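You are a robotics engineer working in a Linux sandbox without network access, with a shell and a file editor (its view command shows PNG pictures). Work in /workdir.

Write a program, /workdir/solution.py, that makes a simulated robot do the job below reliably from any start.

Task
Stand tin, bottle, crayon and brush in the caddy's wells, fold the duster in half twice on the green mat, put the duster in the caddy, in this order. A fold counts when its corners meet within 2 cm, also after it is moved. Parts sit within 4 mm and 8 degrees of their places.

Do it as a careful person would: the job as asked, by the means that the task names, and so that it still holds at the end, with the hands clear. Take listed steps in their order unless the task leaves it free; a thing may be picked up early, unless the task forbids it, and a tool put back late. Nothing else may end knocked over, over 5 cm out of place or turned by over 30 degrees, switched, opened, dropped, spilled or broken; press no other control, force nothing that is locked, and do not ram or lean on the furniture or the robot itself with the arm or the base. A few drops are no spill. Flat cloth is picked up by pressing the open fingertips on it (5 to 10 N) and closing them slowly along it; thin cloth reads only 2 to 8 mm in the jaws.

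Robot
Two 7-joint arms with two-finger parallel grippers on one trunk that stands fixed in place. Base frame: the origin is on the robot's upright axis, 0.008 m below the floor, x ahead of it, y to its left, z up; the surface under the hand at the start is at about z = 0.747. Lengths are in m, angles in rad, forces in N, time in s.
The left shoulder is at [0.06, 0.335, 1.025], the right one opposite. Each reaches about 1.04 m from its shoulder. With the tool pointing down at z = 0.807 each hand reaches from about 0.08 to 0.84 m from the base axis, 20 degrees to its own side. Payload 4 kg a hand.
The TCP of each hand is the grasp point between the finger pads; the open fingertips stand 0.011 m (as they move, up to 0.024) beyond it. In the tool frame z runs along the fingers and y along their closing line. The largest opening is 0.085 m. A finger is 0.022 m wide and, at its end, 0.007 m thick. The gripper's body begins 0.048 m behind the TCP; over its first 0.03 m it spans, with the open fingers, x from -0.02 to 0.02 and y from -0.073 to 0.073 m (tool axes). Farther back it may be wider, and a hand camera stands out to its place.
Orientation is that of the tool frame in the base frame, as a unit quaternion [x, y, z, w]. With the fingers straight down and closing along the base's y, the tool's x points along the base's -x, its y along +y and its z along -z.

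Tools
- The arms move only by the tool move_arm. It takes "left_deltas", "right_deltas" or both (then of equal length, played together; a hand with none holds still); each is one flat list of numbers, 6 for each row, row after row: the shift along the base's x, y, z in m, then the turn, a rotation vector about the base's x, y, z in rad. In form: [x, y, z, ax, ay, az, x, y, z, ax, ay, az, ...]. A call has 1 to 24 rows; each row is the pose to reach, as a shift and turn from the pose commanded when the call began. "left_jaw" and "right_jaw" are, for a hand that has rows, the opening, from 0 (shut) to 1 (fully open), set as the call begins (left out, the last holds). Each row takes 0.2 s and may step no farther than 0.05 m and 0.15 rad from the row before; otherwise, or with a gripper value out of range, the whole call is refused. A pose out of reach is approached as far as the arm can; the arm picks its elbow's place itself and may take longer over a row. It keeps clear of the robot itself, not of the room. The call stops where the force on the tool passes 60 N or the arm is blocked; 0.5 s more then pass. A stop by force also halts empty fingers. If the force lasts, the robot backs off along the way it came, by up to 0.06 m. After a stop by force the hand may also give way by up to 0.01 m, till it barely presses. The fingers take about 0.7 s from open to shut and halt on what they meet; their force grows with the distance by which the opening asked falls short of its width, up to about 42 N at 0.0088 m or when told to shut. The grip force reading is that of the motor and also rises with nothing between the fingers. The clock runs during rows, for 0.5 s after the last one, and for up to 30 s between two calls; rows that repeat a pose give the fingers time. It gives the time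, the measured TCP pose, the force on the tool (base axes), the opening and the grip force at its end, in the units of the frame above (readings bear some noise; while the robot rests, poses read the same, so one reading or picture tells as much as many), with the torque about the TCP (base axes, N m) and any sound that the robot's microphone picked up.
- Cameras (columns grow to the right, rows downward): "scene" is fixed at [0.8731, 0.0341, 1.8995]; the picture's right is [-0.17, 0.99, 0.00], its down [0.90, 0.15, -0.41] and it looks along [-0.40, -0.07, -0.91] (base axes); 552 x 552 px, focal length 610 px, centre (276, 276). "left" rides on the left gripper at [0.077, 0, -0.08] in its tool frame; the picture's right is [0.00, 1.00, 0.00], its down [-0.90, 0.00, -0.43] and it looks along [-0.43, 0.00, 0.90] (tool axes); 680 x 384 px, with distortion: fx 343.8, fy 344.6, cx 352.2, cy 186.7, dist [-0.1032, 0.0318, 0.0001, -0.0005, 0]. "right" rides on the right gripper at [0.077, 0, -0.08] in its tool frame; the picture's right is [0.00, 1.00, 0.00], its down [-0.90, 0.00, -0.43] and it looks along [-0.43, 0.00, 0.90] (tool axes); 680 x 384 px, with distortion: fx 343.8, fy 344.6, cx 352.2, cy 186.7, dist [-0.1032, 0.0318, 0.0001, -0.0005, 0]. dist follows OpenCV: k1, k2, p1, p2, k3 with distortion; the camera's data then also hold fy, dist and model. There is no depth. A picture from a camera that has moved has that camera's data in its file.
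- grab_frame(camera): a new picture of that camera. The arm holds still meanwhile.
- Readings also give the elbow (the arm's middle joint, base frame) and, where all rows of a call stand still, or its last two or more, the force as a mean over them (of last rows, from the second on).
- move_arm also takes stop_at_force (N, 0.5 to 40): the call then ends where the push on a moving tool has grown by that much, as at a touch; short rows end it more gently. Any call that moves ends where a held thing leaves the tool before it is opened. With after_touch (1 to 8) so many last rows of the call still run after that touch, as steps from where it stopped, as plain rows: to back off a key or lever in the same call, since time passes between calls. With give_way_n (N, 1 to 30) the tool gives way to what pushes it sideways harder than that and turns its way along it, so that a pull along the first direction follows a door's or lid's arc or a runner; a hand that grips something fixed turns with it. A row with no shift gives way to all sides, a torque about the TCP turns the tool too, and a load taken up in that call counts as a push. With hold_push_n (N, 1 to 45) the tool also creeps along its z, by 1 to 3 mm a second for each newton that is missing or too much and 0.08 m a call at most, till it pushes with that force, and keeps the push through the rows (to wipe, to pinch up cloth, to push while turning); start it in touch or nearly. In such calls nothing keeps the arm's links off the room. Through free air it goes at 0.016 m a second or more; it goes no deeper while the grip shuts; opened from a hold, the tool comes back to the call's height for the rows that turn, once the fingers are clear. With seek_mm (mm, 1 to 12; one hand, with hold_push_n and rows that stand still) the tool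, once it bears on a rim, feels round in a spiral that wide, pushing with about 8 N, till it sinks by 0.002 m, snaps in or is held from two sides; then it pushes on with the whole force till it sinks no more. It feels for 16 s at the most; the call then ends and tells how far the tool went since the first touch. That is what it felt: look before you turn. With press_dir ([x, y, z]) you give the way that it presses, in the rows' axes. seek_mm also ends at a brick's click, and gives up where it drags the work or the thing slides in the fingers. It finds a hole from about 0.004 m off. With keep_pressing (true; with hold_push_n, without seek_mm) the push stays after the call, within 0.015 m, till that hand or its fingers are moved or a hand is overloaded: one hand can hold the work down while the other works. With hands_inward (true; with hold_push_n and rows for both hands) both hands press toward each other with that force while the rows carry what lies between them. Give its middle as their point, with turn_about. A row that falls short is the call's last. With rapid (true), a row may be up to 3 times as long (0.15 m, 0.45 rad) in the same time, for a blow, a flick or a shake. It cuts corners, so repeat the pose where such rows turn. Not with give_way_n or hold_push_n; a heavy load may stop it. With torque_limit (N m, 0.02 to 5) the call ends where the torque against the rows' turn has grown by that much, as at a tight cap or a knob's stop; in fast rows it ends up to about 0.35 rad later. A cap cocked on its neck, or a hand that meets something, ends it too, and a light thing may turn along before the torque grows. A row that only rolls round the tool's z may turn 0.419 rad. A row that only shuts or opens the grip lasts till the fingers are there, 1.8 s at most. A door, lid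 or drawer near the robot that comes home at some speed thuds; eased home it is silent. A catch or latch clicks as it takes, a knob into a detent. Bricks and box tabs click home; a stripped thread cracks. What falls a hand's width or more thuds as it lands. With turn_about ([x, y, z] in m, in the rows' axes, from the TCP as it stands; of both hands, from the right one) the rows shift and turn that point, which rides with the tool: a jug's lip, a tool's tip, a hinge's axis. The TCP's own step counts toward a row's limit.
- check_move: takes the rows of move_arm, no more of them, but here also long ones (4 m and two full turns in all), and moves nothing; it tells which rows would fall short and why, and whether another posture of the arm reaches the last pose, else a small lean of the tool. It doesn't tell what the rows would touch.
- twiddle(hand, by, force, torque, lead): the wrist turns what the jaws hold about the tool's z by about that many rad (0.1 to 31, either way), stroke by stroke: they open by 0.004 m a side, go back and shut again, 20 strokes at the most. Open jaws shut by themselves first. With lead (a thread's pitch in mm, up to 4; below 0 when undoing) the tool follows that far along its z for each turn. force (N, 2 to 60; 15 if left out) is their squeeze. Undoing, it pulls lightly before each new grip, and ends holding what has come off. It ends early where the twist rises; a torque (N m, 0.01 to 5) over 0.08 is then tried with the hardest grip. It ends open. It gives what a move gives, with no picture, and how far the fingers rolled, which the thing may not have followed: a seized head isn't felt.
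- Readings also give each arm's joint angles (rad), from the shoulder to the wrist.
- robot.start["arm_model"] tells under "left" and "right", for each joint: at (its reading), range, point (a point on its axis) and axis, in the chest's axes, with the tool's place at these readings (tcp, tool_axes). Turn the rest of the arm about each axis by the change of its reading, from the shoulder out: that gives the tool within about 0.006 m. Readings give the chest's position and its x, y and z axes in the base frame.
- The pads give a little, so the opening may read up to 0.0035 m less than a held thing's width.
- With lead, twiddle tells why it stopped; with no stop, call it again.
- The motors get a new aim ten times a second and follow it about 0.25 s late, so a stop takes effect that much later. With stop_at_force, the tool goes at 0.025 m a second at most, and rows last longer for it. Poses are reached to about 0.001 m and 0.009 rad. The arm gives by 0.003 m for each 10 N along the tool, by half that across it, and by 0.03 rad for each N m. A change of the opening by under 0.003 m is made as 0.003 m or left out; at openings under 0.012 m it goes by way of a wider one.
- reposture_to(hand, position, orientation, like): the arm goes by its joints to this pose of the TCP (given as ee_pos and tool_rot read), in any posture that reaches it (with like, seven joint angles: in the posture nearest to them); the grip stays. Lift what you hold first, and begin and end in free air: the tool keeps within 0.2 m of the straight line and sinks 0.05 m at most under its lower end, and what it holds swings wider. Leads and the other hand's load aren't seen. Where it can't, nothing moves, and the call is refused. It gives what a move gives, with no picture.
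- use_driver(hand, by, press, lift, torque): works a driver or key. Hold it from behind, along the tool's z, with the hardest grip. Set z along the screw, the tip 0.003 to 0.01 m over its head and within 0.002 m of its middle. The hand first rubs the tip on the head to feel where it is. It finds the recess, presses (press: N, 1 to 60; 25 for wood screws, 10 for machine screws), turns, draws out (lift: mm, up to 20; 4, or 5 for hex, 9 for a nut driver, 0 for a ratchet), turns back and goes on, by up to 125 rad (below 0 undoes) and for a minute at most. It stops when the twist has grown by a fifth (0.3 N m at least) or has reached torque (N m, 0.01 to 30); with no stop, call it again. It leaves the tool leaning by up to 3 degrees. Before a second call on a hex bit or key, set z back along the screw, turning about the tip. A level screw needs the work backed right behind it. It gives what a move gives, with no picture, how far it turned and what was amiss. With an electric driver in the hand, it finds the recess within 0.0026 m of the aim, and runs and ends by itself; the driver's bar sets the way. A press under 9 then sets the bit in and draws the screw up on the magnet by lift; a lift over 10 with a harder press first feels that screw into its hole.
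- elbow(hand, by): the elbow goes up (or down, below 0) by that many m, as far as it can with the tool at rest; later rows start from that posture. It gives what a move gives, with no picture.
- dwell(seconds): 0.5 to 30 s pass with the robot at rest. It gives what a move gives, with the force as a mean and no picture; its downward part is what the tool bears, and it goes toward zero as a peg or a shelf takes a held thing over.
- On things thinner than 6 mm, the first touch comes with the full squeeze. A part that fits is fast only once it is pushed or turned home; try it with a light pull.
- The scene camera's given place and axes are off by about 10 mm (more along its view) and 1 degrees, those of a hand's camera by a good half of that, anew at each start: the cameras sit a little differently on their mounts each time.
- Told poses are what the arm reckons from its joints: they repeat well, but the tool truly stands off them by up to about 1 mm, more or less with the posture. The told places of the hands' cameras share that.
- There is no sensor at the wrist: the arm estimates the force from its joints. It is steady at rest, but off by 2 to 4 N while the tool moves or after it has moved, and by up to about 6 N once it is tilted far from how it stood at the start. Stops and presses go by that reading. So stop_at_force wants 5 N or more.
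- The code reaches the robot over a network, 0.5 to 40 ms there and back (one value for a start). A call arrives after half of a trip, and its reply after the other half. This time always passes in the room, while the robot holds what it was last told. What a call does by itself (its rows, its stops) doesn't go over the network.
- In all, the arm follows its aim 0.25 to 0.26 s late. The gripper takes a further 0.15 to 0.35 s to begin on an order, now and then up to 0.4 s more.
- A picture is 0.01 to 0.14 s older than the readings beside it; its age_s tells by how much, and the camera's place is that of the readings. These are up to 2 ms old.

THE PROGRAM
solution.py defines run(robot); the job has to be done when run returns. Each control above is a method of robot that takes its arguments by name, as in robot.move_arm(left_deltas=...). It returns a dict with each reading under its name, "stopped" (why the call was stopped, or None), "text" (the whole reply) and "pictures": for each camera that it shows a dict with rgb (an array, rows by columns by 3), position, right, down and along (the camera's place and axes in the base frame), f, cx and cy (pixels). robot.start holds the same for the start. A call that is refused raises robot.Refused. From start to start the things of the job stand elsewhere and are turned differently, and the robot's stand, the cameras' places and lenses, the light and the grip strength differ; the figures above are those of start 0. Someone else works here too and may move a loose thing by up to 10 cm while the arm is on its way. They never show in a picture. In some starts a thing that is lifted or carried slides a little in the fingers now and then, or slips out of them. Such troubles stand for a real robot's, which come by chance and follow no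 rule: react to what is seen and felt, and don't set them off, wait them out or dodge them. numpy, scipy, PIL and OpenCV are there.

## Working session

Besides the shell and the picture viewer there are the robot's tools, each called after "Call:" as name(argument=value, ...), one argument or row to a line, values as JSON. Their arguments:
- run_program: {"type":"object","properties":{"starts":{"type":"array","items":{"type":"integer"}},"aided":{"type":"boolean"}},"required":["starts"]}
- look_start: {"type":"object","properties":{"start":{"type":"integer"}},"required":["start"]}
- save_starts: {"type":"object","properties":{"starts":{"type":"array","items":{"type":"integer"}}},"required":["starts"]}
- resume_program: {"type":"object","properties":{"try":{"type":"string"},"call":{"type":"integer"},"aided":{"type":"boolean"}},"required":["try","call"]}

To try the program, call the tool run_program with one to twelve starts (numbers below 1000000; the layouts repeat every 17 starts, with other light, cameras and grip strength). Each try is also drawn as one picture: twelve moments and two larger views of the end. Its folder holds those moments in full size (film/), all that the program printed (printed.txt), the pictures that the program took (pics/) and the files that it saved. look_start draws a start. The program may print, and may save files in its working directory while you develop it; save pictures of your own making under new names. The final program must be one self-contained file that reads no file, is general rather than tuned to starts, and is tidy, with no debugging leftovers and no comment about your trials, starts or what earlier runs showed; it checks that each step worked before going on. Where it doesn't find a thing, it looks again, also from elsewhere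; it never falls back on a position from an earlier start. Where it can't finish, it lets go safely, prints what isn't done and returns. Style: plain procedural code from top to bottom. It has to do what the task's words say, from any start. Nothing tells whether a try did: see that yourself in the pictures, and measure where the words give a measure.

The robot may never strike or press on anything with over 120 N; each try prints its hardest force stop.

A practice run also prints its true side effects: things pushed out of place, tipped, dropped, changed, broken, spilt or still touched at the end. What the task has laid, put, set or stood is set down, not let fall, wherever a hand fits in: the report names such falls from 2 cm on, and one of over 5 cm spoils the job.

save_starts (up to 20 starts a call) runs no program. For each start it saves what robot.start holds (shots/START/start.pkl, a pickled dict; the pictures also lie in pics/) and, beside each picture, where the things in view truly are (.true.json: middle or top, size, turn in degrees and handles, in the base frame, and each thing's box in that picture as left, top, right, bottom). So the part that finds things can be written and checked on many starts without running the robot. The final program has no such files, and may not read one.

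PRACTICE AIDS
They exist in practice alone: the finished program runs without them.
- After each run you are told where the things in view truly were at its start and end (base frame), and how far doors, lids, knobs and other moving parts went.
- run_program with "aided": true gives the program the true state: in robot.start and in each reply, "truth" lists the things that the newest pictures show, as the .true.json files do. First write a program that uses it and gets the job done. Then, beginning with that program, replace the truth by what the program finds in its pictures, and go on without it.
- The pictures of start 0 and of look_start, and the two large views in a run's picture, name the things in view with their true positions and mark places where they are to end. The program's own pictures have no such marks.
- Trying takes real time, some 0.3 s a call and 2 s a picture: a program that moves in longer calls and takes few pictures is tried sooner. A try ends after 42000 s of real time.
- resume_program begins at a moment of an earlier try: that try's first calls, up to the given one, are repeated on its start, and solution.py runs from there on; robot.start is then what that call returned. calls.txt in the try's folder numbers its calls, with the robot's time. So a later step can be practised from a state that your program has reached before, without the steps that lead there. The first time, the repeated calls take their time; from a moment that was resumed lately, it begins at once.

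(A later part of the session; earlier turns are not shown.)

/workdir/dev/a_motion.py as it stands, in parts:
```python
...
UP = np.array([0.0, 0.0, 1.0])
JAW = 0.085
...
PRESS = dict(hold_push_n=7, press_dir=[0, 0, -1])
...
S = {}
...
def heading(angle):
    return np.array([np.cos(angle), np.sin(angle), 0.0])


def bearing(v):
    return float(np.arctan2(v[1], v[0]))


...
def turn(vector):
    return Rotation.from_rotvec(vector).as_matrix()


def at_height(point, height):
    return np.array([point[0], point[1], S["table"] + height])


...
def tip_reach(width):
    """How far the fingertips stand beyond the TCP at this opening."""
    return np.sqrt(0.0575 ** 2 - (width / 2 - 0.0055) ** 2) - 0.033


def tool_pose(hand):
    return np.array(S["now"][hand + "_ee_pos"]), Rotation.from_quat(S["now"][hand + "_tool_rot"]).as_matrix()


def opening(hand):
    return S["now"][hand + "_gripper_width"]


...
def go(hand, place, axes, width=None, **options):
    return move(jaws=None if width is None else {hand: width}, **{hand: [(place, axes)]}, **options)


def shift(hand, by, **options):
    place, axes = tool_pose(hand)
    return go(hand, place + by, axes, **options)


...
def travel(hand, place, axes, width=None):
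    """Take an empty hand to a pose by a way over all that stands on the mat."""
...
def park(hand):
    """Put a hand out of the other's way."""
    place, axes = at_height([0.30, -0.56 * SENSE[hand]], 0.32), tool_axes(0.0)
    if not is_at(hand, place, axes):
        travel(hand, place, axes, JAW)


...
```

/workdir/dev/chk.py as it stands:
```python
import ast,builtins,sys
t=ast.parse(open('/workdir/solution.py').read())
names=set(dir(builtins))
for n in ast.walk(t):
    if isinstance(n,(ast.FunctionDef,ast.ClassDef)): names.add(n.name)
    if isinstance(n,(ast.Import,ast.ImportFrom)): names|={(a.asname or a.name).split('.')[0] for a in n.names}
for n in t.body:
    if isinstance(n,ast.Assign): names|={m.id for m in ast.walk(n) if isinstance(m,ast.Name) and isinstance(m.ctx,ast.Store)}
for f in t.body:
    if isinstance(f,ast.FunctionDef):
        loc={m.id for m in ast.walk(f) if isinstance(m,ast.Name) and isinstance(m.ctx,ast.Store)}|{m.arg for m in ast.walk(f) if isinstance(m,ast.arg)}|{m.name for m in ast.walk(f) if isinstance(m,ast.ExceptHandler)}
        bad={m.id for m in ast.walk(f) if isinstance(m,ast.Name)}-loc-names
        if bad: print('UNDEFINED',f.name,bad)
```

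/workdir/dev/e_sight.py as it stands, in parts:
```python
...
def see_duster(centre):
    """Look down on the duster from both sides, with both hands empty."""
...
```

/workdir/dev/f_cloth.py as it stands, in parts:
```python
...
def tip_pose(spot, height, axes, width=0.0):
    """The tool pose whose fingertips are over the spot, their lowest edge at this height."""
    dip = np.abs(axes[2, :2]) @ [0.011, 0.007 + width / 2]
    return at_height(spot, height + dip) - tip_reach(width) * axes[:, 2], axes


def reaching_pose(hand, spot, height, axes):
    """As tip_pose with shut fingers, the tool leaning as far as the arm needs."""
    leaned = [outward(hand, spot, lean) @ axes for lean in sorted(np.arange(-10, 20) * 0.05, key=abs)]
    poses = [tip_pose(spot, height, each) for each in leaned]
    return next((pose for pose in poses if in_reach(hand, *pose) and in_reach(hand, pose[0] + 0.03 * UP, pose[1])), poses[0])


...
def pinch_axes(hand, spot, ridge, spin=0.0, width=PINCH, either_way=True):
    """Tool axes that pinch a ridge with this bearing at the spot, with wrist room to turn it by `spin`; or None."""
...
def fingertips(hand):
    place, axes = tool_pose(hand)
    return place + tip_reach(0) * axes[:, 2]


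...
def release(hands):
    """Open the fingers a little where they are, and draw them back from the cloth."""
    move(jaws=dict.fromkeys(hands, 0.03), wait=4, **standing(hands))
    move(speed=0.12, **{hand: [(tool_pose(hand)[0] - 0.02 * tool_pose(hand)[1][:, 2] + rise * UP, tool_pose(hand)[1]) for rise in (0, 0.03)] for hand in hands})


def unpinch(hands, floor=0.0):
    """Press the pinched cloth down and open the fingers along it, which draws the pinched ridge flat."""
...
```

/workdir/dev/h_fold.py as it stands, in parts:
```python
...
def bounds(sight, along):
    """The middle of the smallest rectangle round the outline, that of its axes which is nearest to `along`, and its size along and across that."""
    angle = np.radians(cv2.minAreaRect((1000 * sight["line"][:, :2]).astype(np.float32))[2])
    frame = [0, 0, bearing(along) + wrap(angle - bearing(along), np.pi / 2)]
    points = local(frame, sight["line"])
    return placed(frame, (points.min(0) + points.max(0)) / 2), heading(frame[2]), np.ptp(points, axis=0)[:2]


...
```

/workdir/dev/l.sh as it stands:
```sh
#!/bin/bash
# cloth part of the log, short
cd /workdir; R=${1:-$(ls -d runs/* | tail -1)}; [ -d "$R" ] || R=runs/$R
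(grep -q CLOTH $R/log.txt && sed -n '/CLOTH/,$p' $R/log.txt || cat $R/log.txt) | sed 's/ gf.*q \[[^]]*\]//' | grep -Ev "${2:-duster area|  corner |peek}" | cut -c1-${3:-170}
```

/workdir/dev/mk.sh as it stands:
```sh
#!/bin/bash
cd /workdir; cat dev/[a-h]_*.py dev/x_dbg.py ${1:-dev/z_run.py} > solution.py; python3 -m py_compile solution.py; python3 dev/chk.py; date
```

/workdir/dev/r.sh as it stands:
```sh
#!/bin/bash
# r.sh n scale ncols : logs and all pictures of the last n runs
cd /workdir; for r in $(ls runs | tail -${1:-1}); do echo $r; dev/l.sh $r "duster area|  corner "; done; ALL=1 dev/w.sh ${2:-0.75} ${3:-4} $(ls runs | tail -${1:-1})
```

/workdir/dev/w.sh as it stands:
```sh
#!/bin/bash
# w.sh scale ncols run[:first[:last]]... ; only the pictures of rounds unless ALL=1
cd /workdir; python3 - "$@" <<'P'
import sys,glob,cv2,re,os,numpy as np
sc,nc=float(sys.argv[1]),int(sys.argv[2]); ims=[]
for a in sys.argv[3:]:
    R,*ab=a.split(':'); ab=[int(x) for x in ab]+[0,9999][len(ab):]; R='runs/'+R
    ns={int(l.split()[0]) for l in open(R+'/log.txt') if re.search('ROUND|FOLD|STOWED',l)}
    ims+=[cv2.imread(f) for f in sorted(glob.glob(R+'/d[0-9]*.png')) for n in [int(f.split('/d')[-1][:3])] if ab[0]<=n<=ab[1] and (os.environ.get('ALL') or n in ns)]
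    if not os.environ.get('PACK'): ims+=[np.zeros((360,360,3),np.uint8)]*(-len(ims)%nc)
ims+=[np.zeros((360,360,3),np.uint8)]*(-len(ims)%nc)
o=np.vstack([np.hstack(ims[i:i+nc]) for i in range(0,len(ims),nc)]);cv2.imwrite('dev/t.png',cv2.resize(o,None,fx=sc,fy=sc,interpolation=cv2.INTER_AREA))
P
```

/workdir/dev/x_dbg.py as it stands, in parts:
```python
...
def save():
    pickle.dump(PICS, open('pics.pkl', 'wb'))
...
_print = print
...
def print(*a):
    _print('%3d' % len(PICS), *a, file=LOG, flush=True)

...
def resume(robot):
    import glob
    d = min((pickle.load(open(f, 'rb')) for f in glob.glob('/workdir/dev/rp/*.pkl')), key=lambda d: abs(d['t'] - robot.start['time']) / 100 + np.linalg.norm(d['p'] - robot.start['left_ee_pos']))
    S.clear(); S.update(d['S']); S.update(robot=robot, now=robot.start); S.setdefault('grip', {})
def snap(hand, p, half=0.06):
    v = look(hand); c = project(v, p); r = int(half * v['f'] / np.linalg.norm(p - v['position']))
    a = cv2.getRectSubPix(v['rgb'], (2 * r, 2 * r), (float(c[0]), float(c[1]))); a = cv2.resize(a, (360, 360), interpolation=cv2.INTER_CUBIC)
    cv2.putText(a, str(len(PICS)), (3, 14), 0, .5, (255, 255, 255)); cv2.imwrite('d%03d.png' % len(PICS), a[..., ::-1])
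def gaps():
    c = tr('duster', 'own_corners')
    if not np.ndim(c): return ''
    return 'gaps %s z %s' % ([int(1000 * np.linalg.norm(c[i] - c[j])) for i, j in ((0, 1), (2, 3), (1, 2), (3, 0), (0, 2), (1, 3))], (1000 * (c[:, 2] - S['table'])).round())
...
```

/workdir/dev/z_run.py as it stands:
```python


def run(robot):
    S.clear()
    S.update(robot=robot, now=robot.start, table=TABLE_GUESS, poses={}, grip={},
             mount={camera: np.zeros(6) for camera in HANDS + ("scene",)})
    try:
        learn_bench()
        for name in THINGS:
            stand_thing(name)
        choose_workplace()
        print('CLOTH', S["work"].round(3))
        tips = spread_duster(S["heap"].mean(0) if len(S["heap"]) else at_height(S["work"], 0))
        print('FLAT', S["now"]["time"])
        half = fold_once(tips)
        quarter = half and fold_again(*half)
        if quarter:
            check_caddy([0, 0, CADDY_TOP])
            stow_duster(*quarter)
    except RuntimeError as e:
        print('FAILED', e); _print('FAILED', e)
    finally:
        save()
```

Call:
resume_program(
  try="031_start2",
  call=194,
  aided=true,
)

```text
start 2: the program ran to its end; ended at 523 s after 103 calls; force stops 0; side effects: none; picture: runs/039_start2/film.png
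truly, at the start (base frame, m): caddy middle [0.625, -0.274, 0.75], turned -80.0 degrees; wax tin middle [0.49, -0.112, 0.752], turned 163.0 degrees; oil bottle middle [0.617, -0.022, 0.777], turned 168.0 degrees; filler crayon middle [0.589, -0.128, 0.77], turned 173.0 degrees; buffing brush middle [0.561, 0.058, 0.754], turned 101.0 degrees; duster middle [0.52, 0.252, 0.756], its own corners [[0.632, 0.278, 0.738], [0.528, 0.262, 0.738], [0.391, 0.161, 0.738], [0.537, 0.309, 0.74]], 26% lying open; green mat top [0.706, 0.01, 0.737], turned 99.0 degrees; caddy top [0.592, -0.279, 0.742], turned 100.0 degrees; drawer pull middle [0.526, -0.569, 0.758], turned -81.0 degrees; short divider middle [0.719, -0.509, 0.753], turned -81.0 degrees
truly, at the end (base frame, m): caddy middle [0.625, -0.274, 0.75], turned -80.0 degrees; wax tin middle [0.725, -0.176, 0.764], turned 146.0 degrees; oil bottle middle [0.735, -0.236, 0.789], turned -166.0 degrees; filler crayon middle [0.744, -0.289, 0.782], turned 51.0 degrees; buffing brush middle [0.753, -0.344, 0.766], turned 10.0 degrees; duster middle [0.579, -0.272, 0.757], its own corners [[0.491, -0.128, 0.738], [0.661, -0.347, 0.743], [0.674, -0.347, 0.747], [0.676, -0.342, 0.748]], 27% lying open; green mat top [0.706, 0.01, 0.737], turned 99.0 degrees; caddy top [0.593, -0.28, 0.742], turned 100.0 degrees; short divider middle [0.719, -0.509, 0.753], turned -81.0 degrees; drawer pull middle [0.526, -0.569, 0.758], turned -81.0 degrees; long divider middle [0.604, -0.583, 0.753], turned -81.0 degrees; short divider middle [0.726, -0.551, 0.753], turned -81.0 degrees; drawer side middle [0.732, -0.593, 0.765], turned -81.0 degrees; drawer pull middle [0.535, -0.628, 0.758], turned -81.0 degrees; drawer side middle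 [0.739, -0.638, 0.765], turned -81.0 degrees
```

```bash
cd /workdir && dev/r.sh 1 0.75 5 | grep -v peek
```

```text
039_start2
  2 ROUND 0 364.4 area 0.98 1111 h [0 4 4 0] depth [5 7 5 7] [312 315 314 311] [445 441]
  2    pinched {'left': ([0.551, 0.153], 0.0021), 'right': ([0.585, -0.088], 0.0021)}
  4 FOLD1 [0.153 0.322] area 0.482 gaps [14, 9, 311, 315, 322, 304] z [1. 1. 4. 1.]
  5    pinched {'left': ([0.683, 0.08], 0.0036)}
  6    pinched {'right': ([0.649, 0.019], 0.0027)}
  7 hang [[-9, 27, 64], [4, 26, 68], [17, 21, 340], [0, 14, 351], [2, -57, 328]]
  8 near [[-21, 18, 1], [-10, 32, 3], [19, 20, 63], [5, 13, 76], [2, -57, 54]]
  9    tip right [-44 -57   1]
 10 laid [[37, 36, 1], [53, 46, 2], [18, 22, 51], [4, 19, 65], [2, -57, 11]]
 11    tip left [52 40  1]
 12 laid [[3, 11, 1], [19, 19, 4], [19, 17, 27], [5, 6, 38], [-290, -605, 297]]
 14 FOLD2 [0.167 0.149] area 0.193 gaps [17, 3, 8, 22, 23, 7] z [ 1.  3. 10. 10.]
 15    pinched {'right': ([0.543, 0.068], 0.0039)}
 18 STOWED [0.268 0.143] gaps [277, 5, 13, 283, 285, 16] z [ 1.  6. 10. 11.]
```

View /workdir/dev/t.png

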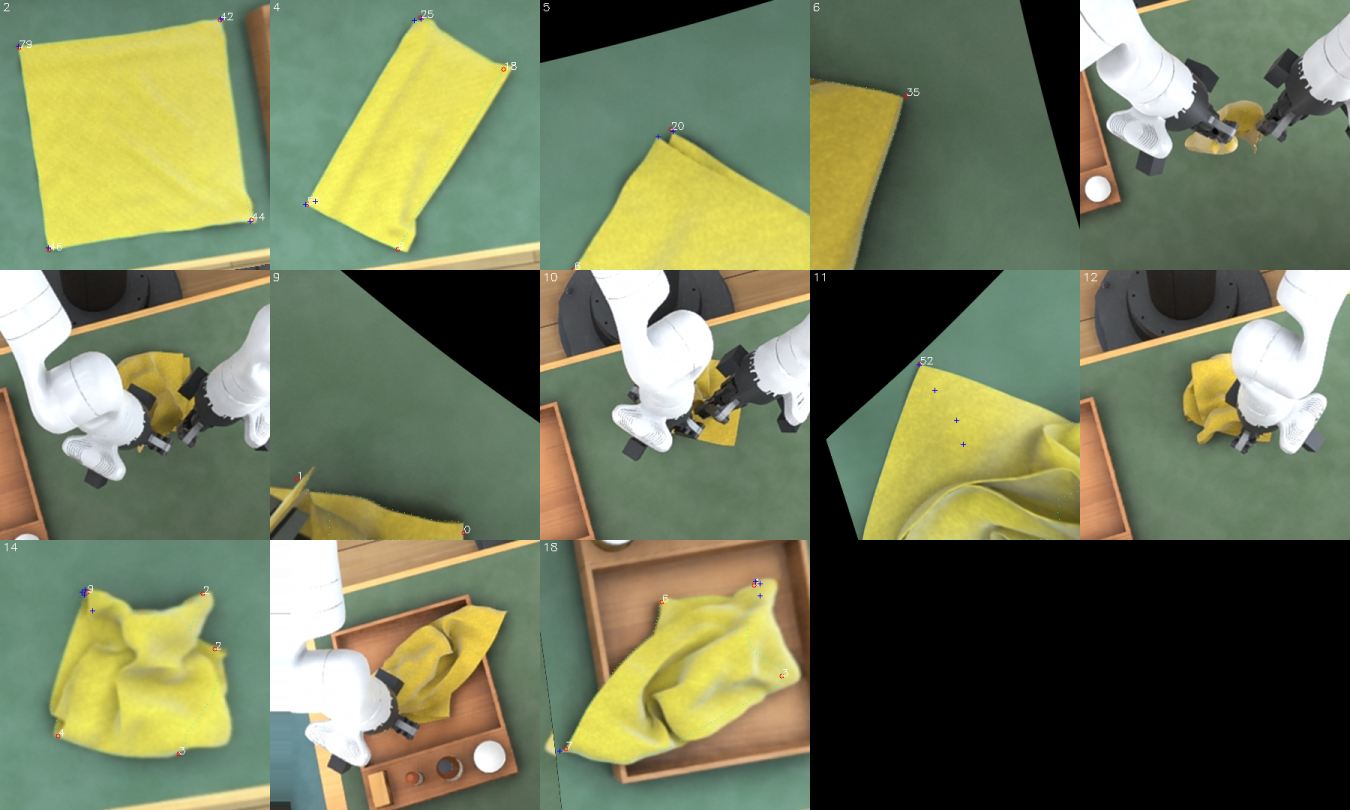

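```bash
cd /workdir && cat > dev/y5.py <<'E'


def sweep(hand, edge, out, a, force, width, tilt=0.0):
    spot = edge + (width / 2 - a) * out
    axes = pinch_axes(hand, spot, bearing(out) + np.pi / 2)
    travel(hand, *reaching_pose(hand, spot, 0.11, axes), width)
    axes = turn(tilt * np.cross(UP, out)) @ axes
    for height, speed in ((0.03, 0.15), (0.0045, 0.05)):
        go(hand, *tip_pose(spot, height, axes, width), width, speed=speed)
    place = tool_pose(hand)[0]
    for step in [width] + list(np.arange(width - 0.008, 0.012, -0.008)) + [0.0]:
        go(hand, np.r_[place[:2], tool_pose(hand)[0][2]] - (width - step) / 2 * out, axes, step, wait=5 if step in (width, 0.0) else 1, **dict(PRESS, hold_push_n=force))
    shift(hand, 0.05 * UP - 0.02 * out, speed=0.08, wait=1)
    snap(hand, fingertips(hand), 0.05); print('a', a, 'F', force, 'tilt', tilt, opening(hand), gaps())
    go(hand, *reaching_pose(hand, edge - (a - 0.005) * out, 0.008, turn(0.5 * np.cross(UP, out)) @ axes), speed=0.08, wait=1)
    release([hand]); go(hand, *reaching_pose(hand, edge - 0.03 * axes[:, 0], 0.1, axes), JAW); snap(hand, edge, 0.05); print(gaps())
def run(robot):
    resume(robot)
    try:
        centre = at_height(S["work"], 0)
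        sight = see_duster(centre)
        middle, crease, size = bounds(sight, -heading(bearing(centre + [0.2, 0, 0]) + 0.9))
        end = np.cross(UP, crease)
        park('right')
        sweep('left', middle + size[1] / 2 * end - 0.058 * crease, end, 0.02, 7, 0.036)
        sweep('left', middle - size[1] / 2 * end - 0.058 * crease, -end, 0.03, 7, 0.044)
        for s, a, f, t in ((0.09, 0.02, 10, 0), (0.0, 0.03, 10, 0.08), (-0.09, 0.04, 10, 0)):
            sweep('left', middle + s * end - size[0] / 2 * crease, -crease, a, f, a + 0.016, t)
        see_duster(centre)
    except RuntimeError as e:
        print('FAILED', e); _print('FAILED', e)
    finally:
        save()
E
dev/mk.sh dev/y5.py
```

```text
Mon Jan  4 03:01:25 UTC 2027
```

Call:
resume_program(
  try="034_start2",
  call=212,
  aided=true,
)

```text
start 2: the program crashed; ended at 400 s after 4 calls; force stops 0; side effects: none; picture: runs/040_start2/film.png
truly, at the start (base frame, m): caddy middle [0.625, -0.274, 0.75], turned -80.0 degrees; wax tin middle [0.49, -0.112, 0.752], turned 163.0 degrees; oil bottle middle [0.617, -0.022, 0.777], turned 168.0 degrees; filler crayon middle [0.589, -0.128, 0.77], turned 173.0 degrees; buffing brush middle [0.561, 0.058, 0.754], turned 101.0 degrees; duster middle [0.52, 0.252, 0.756], its own corners [[0.632, 0.278, 0.738], [0.528, 0.262, 0.738], [0.391, 0.161, 0.738], [0.537, 0.309, 0.74]], 26% lying open; green mat top [0.706, 0.01, 0.737], turned 99.0 degrees; caddy top [0.592, -0.279, 0.742], turned 100.0 degrees; drawer pull middle [0.526, -0.569, 0.758], turned -81.0 degrees; short divider middle [0.719, -0.509, 0.753], turned -81.0 degrees
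truly, at the end (base frame, m): caddy middle [0.625, -0.274, 0.75], turned -80.0 degrees; wax tin middle [0.725, -0.176, 0.764], turned 146.0 degrees; oil bottle middle [0.735, -0.236, 0.789], turned -166.0 degrees; filler crayon middle [0.744, -0.289, 0.782], turned 51.0 degrees; buffing brush middle [0.753, -0.344, 0.766], turned 10.0 degrees; duster middle [0.563, 0.058, 0.739], its own corners [[0.471, 0.21, 0.739], [0.475, 0.206, 0.738], [0.735, 0.031, 0.738], [0.734, 0.032, 0.738]], 51% lying open; green mat top [0.706, 0.01, 0.737], turned 99.0 degrees; caddy top [0.593, -0.28, 0.742], turned 100.0 degrees
Traceback (most recent call last):
  File "solution.py", line 1798, in run
    sweep('left', middle + size[1] / 2 * end - 0.058 * crease, end, 0.02, 7, 0.036)
    ~~~~~^^^^^^^^^^^^^^^^^^^^^^^^^^^^^^^^^^^^^^^^^^^^^^^^^^^^^^^^^^^^^^^^^^^^^^^^^^
  File "solution.py", line 1779, in sweep
    travel(hand, *reaching_pose(hand, spot, 0.11, axes), width)
                  ~~~~~~~~~~~~~^^^^^^^^^^^^^^^^^^^^^^^^
  File "solution.py", line 1263, in reaching_pose
    leaned = [outward(hand, spot, lean) @ axes for lean in sorted(np.arange(-10, 20) * 0.05, key=abs)]
              ~~~~~~~~~~~~~~~~~~~~~~~~~~^~~~~~
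ValueError: matmul: Input operand 1 does not have enough dimensions (has 0, gufunc core with signature (n?,k),(k,m?)->(n?,m?) requires 1)
```

```bash
cd /workdir && dev/r.sh 1 0.7 6 | grep -v peek
```

```text
040_start2
```

View /workdir/dev/t.png

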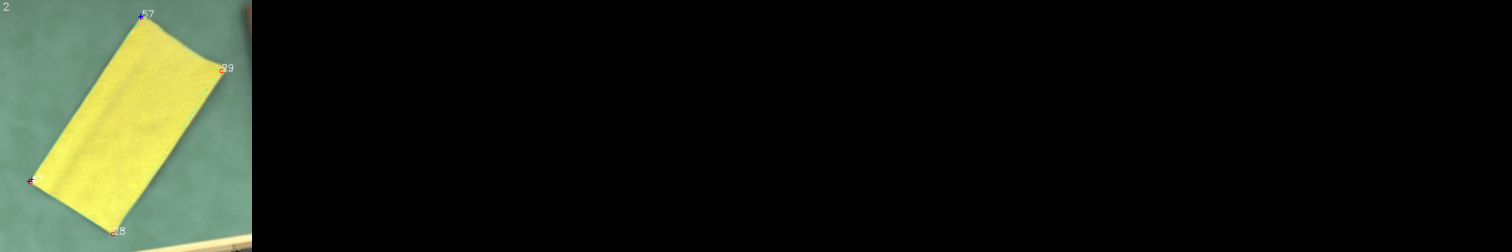

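```bash
cd /workdir && sed -i "s/sweep('left', middle + size\[1\] \/ 2 \* end - 0.058 \* crease, end, 0.02, 7, 0.036)/sweep('left', middle - size[1] \/ 2 * end + 0.058 * crease, -end, 0.02, 7, 0.036)/" dev/y5.py; dev/mk.sh dev/y5.py
```

```text
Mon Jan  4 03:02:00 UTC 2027
```

Call:
resume_program(
  try="034_start2",
  call=212,
  aided=true,
)

```text
start 2: the program ran to its end; ended at 508 s after 89 calls; force stops 0; side effects: none; picture: runs/041_start2/film.png
truly, at the start (base frame, m): caddy middle [0.625, -0.274, 0.75], turned -80.0 degrees; wax tin middle [0.49, -0.112, 0.752], turned 163.0 degrees; oil bottle middle [0.617, -0.022, 0.777], turned 168.0 degrees; filler crayon middle [0.589, -0.128, 0.77], turned 173.0 degrees; buffing brush middle [0.561, 0.058, 0.754], turned 101.0 degrees; duster middle [0.52, 0.252, 0.756], its own corners [[0.632, 0.278, 0.738], [0.528, 0.262, 0.738], [0.391, 0.161, 0.738], [0.537, 0.309, 0.74]], 26% lying open; green mat top [0.706, 0.01, 0.737], turned 99.0 degrees; caddy top [0.592, -0.279, 0.742], turned 100.0 degrees; drawer pull middle [0.526, -0.569, 0.758], turned -81.0 degrees; short divider middle [0.719, -0.509, 0.753], turned -81.0 degrees
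truly, at the end (base frame, m): caddy middle [0.625, -0.274, 0.75], turned -80.0 degrees; wax tin middle [0.725, -0.176, 0.764], turned 146.0 degrees; oil bottle middle [0.735, -0.236, 0.789], turned -166.0 degrees; filler crayon middle [0.744, -0.289, 0.782], turned 51.0 degrees; buffing brush middle [0.753, -0.344, 0.766], turned 10.0 degrees; duster middle [0.552, 0.051, 0.739], its own corners [[0.469, 0.186, 0.749], [0.457, 0.192, 0.738], [0.724, 0.038, 0.738], [0.719, 0.041, 0.739]], 50% lying open; green mat top [0.706, 0.01, 0.737], turned 99.0 degrees; caddy top [0.593, -0.28, 0.742], turned 100.0 degrees
```

```bash
cd /workdir && dev/r.sh 1 0.7 6 | grep -v peek
```

```text
041_start2
  3 a 0.02 F 7 tilt 0.0 0.0015 gaps [7, 3, 315, 318, 321, 312] z [3. 1. 1. 1.]
  4 gaps [7, 3, 313, 315, 318, 310] z [3. 1. 1. 1.]
  5 a 0.03 F 7 tilt 0.0 0.0015 gaps [74, 4, 313, 269, 273, 309] z [59.  1.  1.  1.]
  6 gaps [22, 4, 314, 297, 301, 310] z [16.  1.  1.  1.]
  7 a 0.02 F 10 tilt 0 0.0 gaps [21, 4, 312, 295, 300, 307] z [16.  1.  1.  2.]
  8 gaps [21, 4, 312, 295, 300, 307] z [16.  1.  1.  2.]
  9 a 0.03 F 10 tilt 0.08 0.0015 gaps [16, 18, 299, 269, 287, 281] z [11.  1.  1.  2.]
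 10 gaps [17, 3, 307, 294, 298, 304] z [15.  1.  1.  2.]
 11 a 0.04 F 10 tilt 0 0.0015 gaps [62, 5, 306, 298, 303, 301] z [56.  1.  1.  2.]
 12 gaps [17, 5, 308, 289, 295, 302] z [12.  1.  1.  2.]
```

View /workdir/dev/t.png

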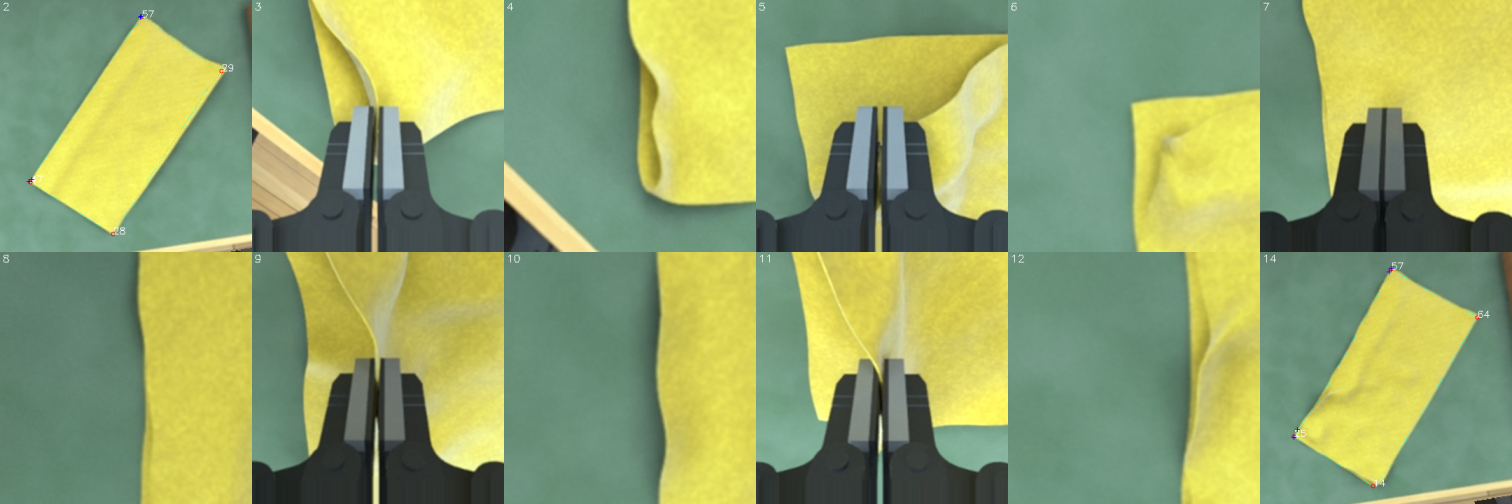

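```bash
cd /workdir && cat > dev/y5.py <<'E'


def trial(hand, edge, out, flap, force, width, steps, still):
    spot = edge - (width / 2 + flap) * out
    axes = pinch_axes(hand, spot, bearing(out) + np.pi / 2)
    if axes is None: return
    travel(hand, *reaching_pose(hand, spot, 0.11, axes), width)
    for height, speed in ((0.03, 0.15), (0.0045, 0.05)):
        go(hand, *tip_pose(spot, height, axes, width), width, speed=speed)
    place = tool_pose(hand)[0]; log = []
    for step in [width] + list(np.arange(width - steps, 0.012, -steps)) + [0.0]:
        go(hand, np.r_[place[:2], tool_pose(hand)[0][2]] - still * (width - step) / 2 * out, axes, step, wait=5 if step in (width, 0.0) else 1, **dict(PRESS, hold_push_n=force))
        log.append((round(S['now'][hand + '_ft_force'][2]), round(1000 * float(tool_pose(hand)[0][2] - tip_reach(opening(hand)) - S['table']), 1)))
    shift(hand, 0.05 * UP - 0.02 * out, speed=0.08, wait=1)
    snap(hand, fingertips(hand), 0.05); print(flap, force, width, steps, still, '->', opening(hand), gaps(), log[:2], log[-2:])
    shift(hand, -0.04 * UP + 0.035 * out, speed=0.08); unpinch([hand])
    go(hand, *reaching_pose(hand, edge - 0.03 * axes[:, 0], 0.1, axes), JAW); snap(hand, edge, 0.05)
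def run(robot):
    resume(robot)
    try:
        centre = at_height(S["work"], 0)
        sight = see_duster(centre)
        middle, crease, size = bounds(sight, -heading(bearing(centre + [0.2, 0, 0]) + 0.9))
        end = np.cross(UP, crease)
        park('right')
        trial('left', middle - size[1] / 2 * end - 0.058 * crease, -end, 0.01, 10, 0.044, 0.008, 1)
        trial('left', middle - size[1] / 2 * end + 0.04 * crease, -end, 0.01, 10, 0.044, 1, 0)
        for s, a in ((0.11, (0.01, 10, 0.044, 0.004, 1)), (0.02, (0.015, 7, 0.044, 1, 0)), (-0.06, (0.015, 10, 0.058, 0.008, 0))):
            trial('left', middle + s * end - size[0] / 2 * crease, -crease, *a)
        see_duster(centre)
    except RuntimeError as e:
        print('FAILED', e); _print('FAILED', e)
    finally:
        save()
E
dev/mk.sh dev/y5.py
```

```text
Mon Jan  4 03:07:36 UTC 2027
```

Call:
resume_program(
  try="034_start2",
  call=212,
  aided=true,
)

```text
start 2: the program ran to its end; ended at 519 s after 97 calls; force stops 0; side effects: none; picture: runs/042_start2/film.png
truly, at the start (base frame, m): caddy middle [0.625, -0.274, 0.75], turned -80.0 degrees; wax tin middle [0.49, -0.112, 0.752], turned 163.0 degrees; oil bottle middle [0.617, -0.022, 0.777], turned 168.0 degrees; filler crayon middle [0.589, -0.128, 0.77], turned 173.0 degrees; buffing brush middle [0.561, 0.058, 0.754], turned 101.0 degrees; duster middle [0.52, 0.252, 0.756], its own corners [[0.632, 0.278, 0.738], [0.528, 0.262, 0.738], [0.391, 0.161, 0.738], [0.537, 0.309, 0.74]], 26% lying open; green mat top [0.706, 0.01, 0.737], turned 99.0 degrees; caddy top [0.592, -0.279, 0.742], turned 100.0 degrees; drawer pull middle [0.526, -0.569, 0.758], turned -81.0 degrees; short divider middle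 [0.719, -0.509, 0.753], turned -81.0 degrees
truly, at the end (base frame, m): caddy middle [0.625, -0.274, 0.75], turned -80.0 degrees; wax tin middle [0.725, -0.176, 0.764], turned 146.0 degrees; oil bottle middle [0.735, -0.236, 0.789], turned -166.0 degrees; filler crayon middle [0.744, -0.289, 0.782], turned 51.0 degrees; buffing brush middle [0.753, -0.344, 0.766], turned 10.0 degrees; duster middle [0.553, 0.083, 0.743], its own corners [[0.509, 0.225, 0.74], [0.503, 0.23, 0.738], [0.715, 0.021, 0.74], [0.705, 0.059, 0.738]], 44% lying open; green mat top [0.706, 0.01, 0.737], turned 99.0 degrees; caddy top [0.593, -0.28, 0.742], turned 100.0 degrees
```

```bash
cd /workdir && dev/r.sh 1 0.7 6 | grep -v peek
```

```text
042_start2
  3 0.01 10 0.044 0.008 1 -> 0.0021 gaps [78, 3, 305, 249, 252, 302] z [53.  2.  1.  1.] [(10, 1.6), (11, 1.5)] [(11, 1.4), (10, 1.6)]
  5 0.01 10 0.044 1 0 -> 0.0024 gaps [19, 11, 310, 294, 304, 300] z [2. 1. 2. 1.] [(10, 1.8), (13, 1.6)] [(10, 1.8), (13, 1.6)]
  7 0.01 10 0.044 0.004 1 -> 0.0036 gaps [12, 10, 306, 299, 308, 297] z [ 7.  1. 47. 49.] [(9, 1.3), (12, 1.4)] [(12, 1.3), (10, 1.2)]
  9 0.015 7 0.044 1 0 -> 0.0024 gaps [10, 42, 307, 257, 299, 264] z [7. 1. 4. 1.] [(6, 1.4), (7, 1.6)] [(6, 1.4), (7, 1.6)]
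 11 0.015 10 0.058 0.008 0 -> 0.0117 gaps [37, 39, 295, 227, 259, 262] z [1. 1. 3. 1.] [(10, 1.5), (11, 1.4)] [(12, 1.4), (10, 1.4)]
```

View /workdir/dev/t.png

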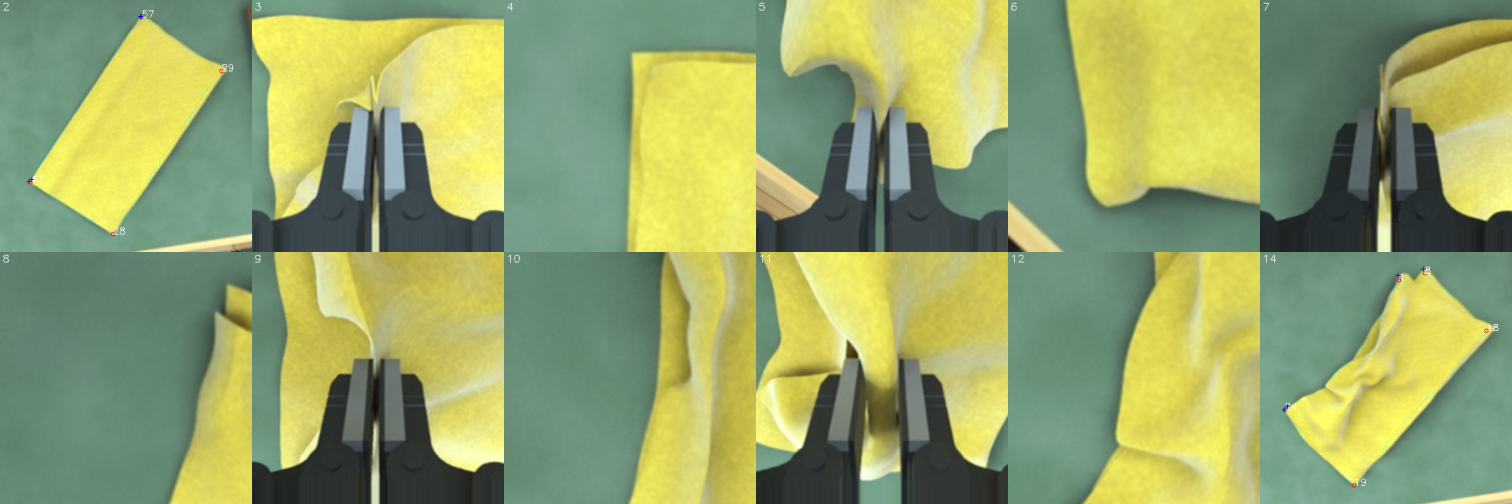

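```bash
cd /workdir && python3 - <<'E'
s=open('dev/y5.py').read()
a=s.index("        trial('left', middle - size[1]"); b=s.index("        see_duster(centre)\n    except")
s=s[:a]+'''        trial('left', middle - size[1] / 2 * end - 0.058 * crease, -end, 0.01, 10, 0.044, 0.004, 1)
        for s, a in ((0.125, (0.01, 7, 0.044, 0.004, 0)), (0.04, (0.015, 10, 0.044, 0.0032, 0)), (-0.04, (0.015, 7, 0.044, 0.004, 1)), (-0.125, (0.012, 10, 0.044, 0.004, 1))):
            sight = see_duster(centre); park('right')
            line = sight['line']; edge = line[np.argmin(np.abs((line - middle) @ end - s) + ((line - middle) @ crease > -0.02))]
            trial('left', edge, -crease, *a)
'''+s[b:]
s=s.replace(", log[:2], log[-2:]","").replace("; snap(hand, edge, 0.05)","")
open('dev/y5.py','w').write(s)
E
dev/mk.sh dev/y5.py
```

```text
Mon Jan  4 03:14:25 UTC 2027
```

Call:
resume_program(
  try="034_start2",
  call=212,
  aided=true,
)

```text
start 2: the program ran to its end; ended at 578 s after 130 calls; force stops 0; side effects: none; picture: runs/043_start2/film.png
truly, at the start (base frame, m): caddy middle [0.625, -0.274, 0.75], turned -80.0 degrees; wax tin middle [0.49, -0.112, 0.752], turned 163.0 degrees; oil bottle middle [0.617, -0.022, 0.777], turned 168.0 degrees; filler crayon middle [0.589, -0.128, 0.77], turned 173.0 degrees; buffing brush middle [0.561, 0.058, 0.754], turned 101.0 degrees; duster middle [0.52, 0.252, 0.756], its own corners [[0.632, 0.278, 0.738], [0.528, 0.262, 0.738], [0.391, 0.161, 0.738], [0.537, 0.309, 0.74]], 26% lying open; green mat top [0.706, 0.01, 0.737], turned 99.0 degrees; caddy top [0.592, -0.279, 0.742], turned 100.0 degrees; drawer pull middle [0.526, -0.569, 0.758], turned -81.0 degrees; short divider middle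 [0.719, -0.509, 0.753], turned -81.0 degrees
truly, at the end (base frame, m): caddy middle [0.625, -0.274, 0.75], turned -80.0 degrees; wax tin middle [0.725, -0.176, 0.764], turned 146.0 degrees; oil bottle middle [0.735, -0.236, 0.789], turned -166.0 degrees; filler crayon middle [0.744, -0.289, 0.782], turned 51.0 degrees; buffing brush middle [0.753, -0.344, 0.766], turned 10.0 degrees; duster middle [0.57, 0.072, 0.742], its own corners [[0.477, 0.2, 0.738], [0.477, 0.144, 0.738], [0.733, 0.074, 0.746], [0.708, 0.052, 0.74]], 45% lying open; green mat top [0.706, 0.01, 0.737], turned 99.0 degrees; caddy top [0.593, -0.28, 0.742], turned 100.0 degrees
```

```bash
cd /workdir && dev/r.sh 1 0.7 6 | grep -v peek
```

```text
043_start2
  3 0.01 10 0.044 0.004 1 -> 0.0021 gaps [64, 2, 310, 256, 258, 308] z [35.  1.  1.  1.]
  6 0.01 7 0.044 0.004 0 -> 0.0024 gaps [5, 52, 310, 305, 306, 310] z [ 2.  1.  6. 32.]
  9 0.015 10 0.044 0.0032 0 -> 0.0027 gaps [6, 35, 198, 225, 203, 220] z [ 2.  1.  1. 25.]
 12 0.015 7 0.044 0.004 1 -> 0.0033 gaps [6, 34, 220, 208, 218, 209] z [2. 3. 4. 2.]
 15 0.012 10 0.044 0.004 1 -> 0.0039 gaps [15, 34, 279, 275, 292, 261] z [31. 29.  9.  4.]
```

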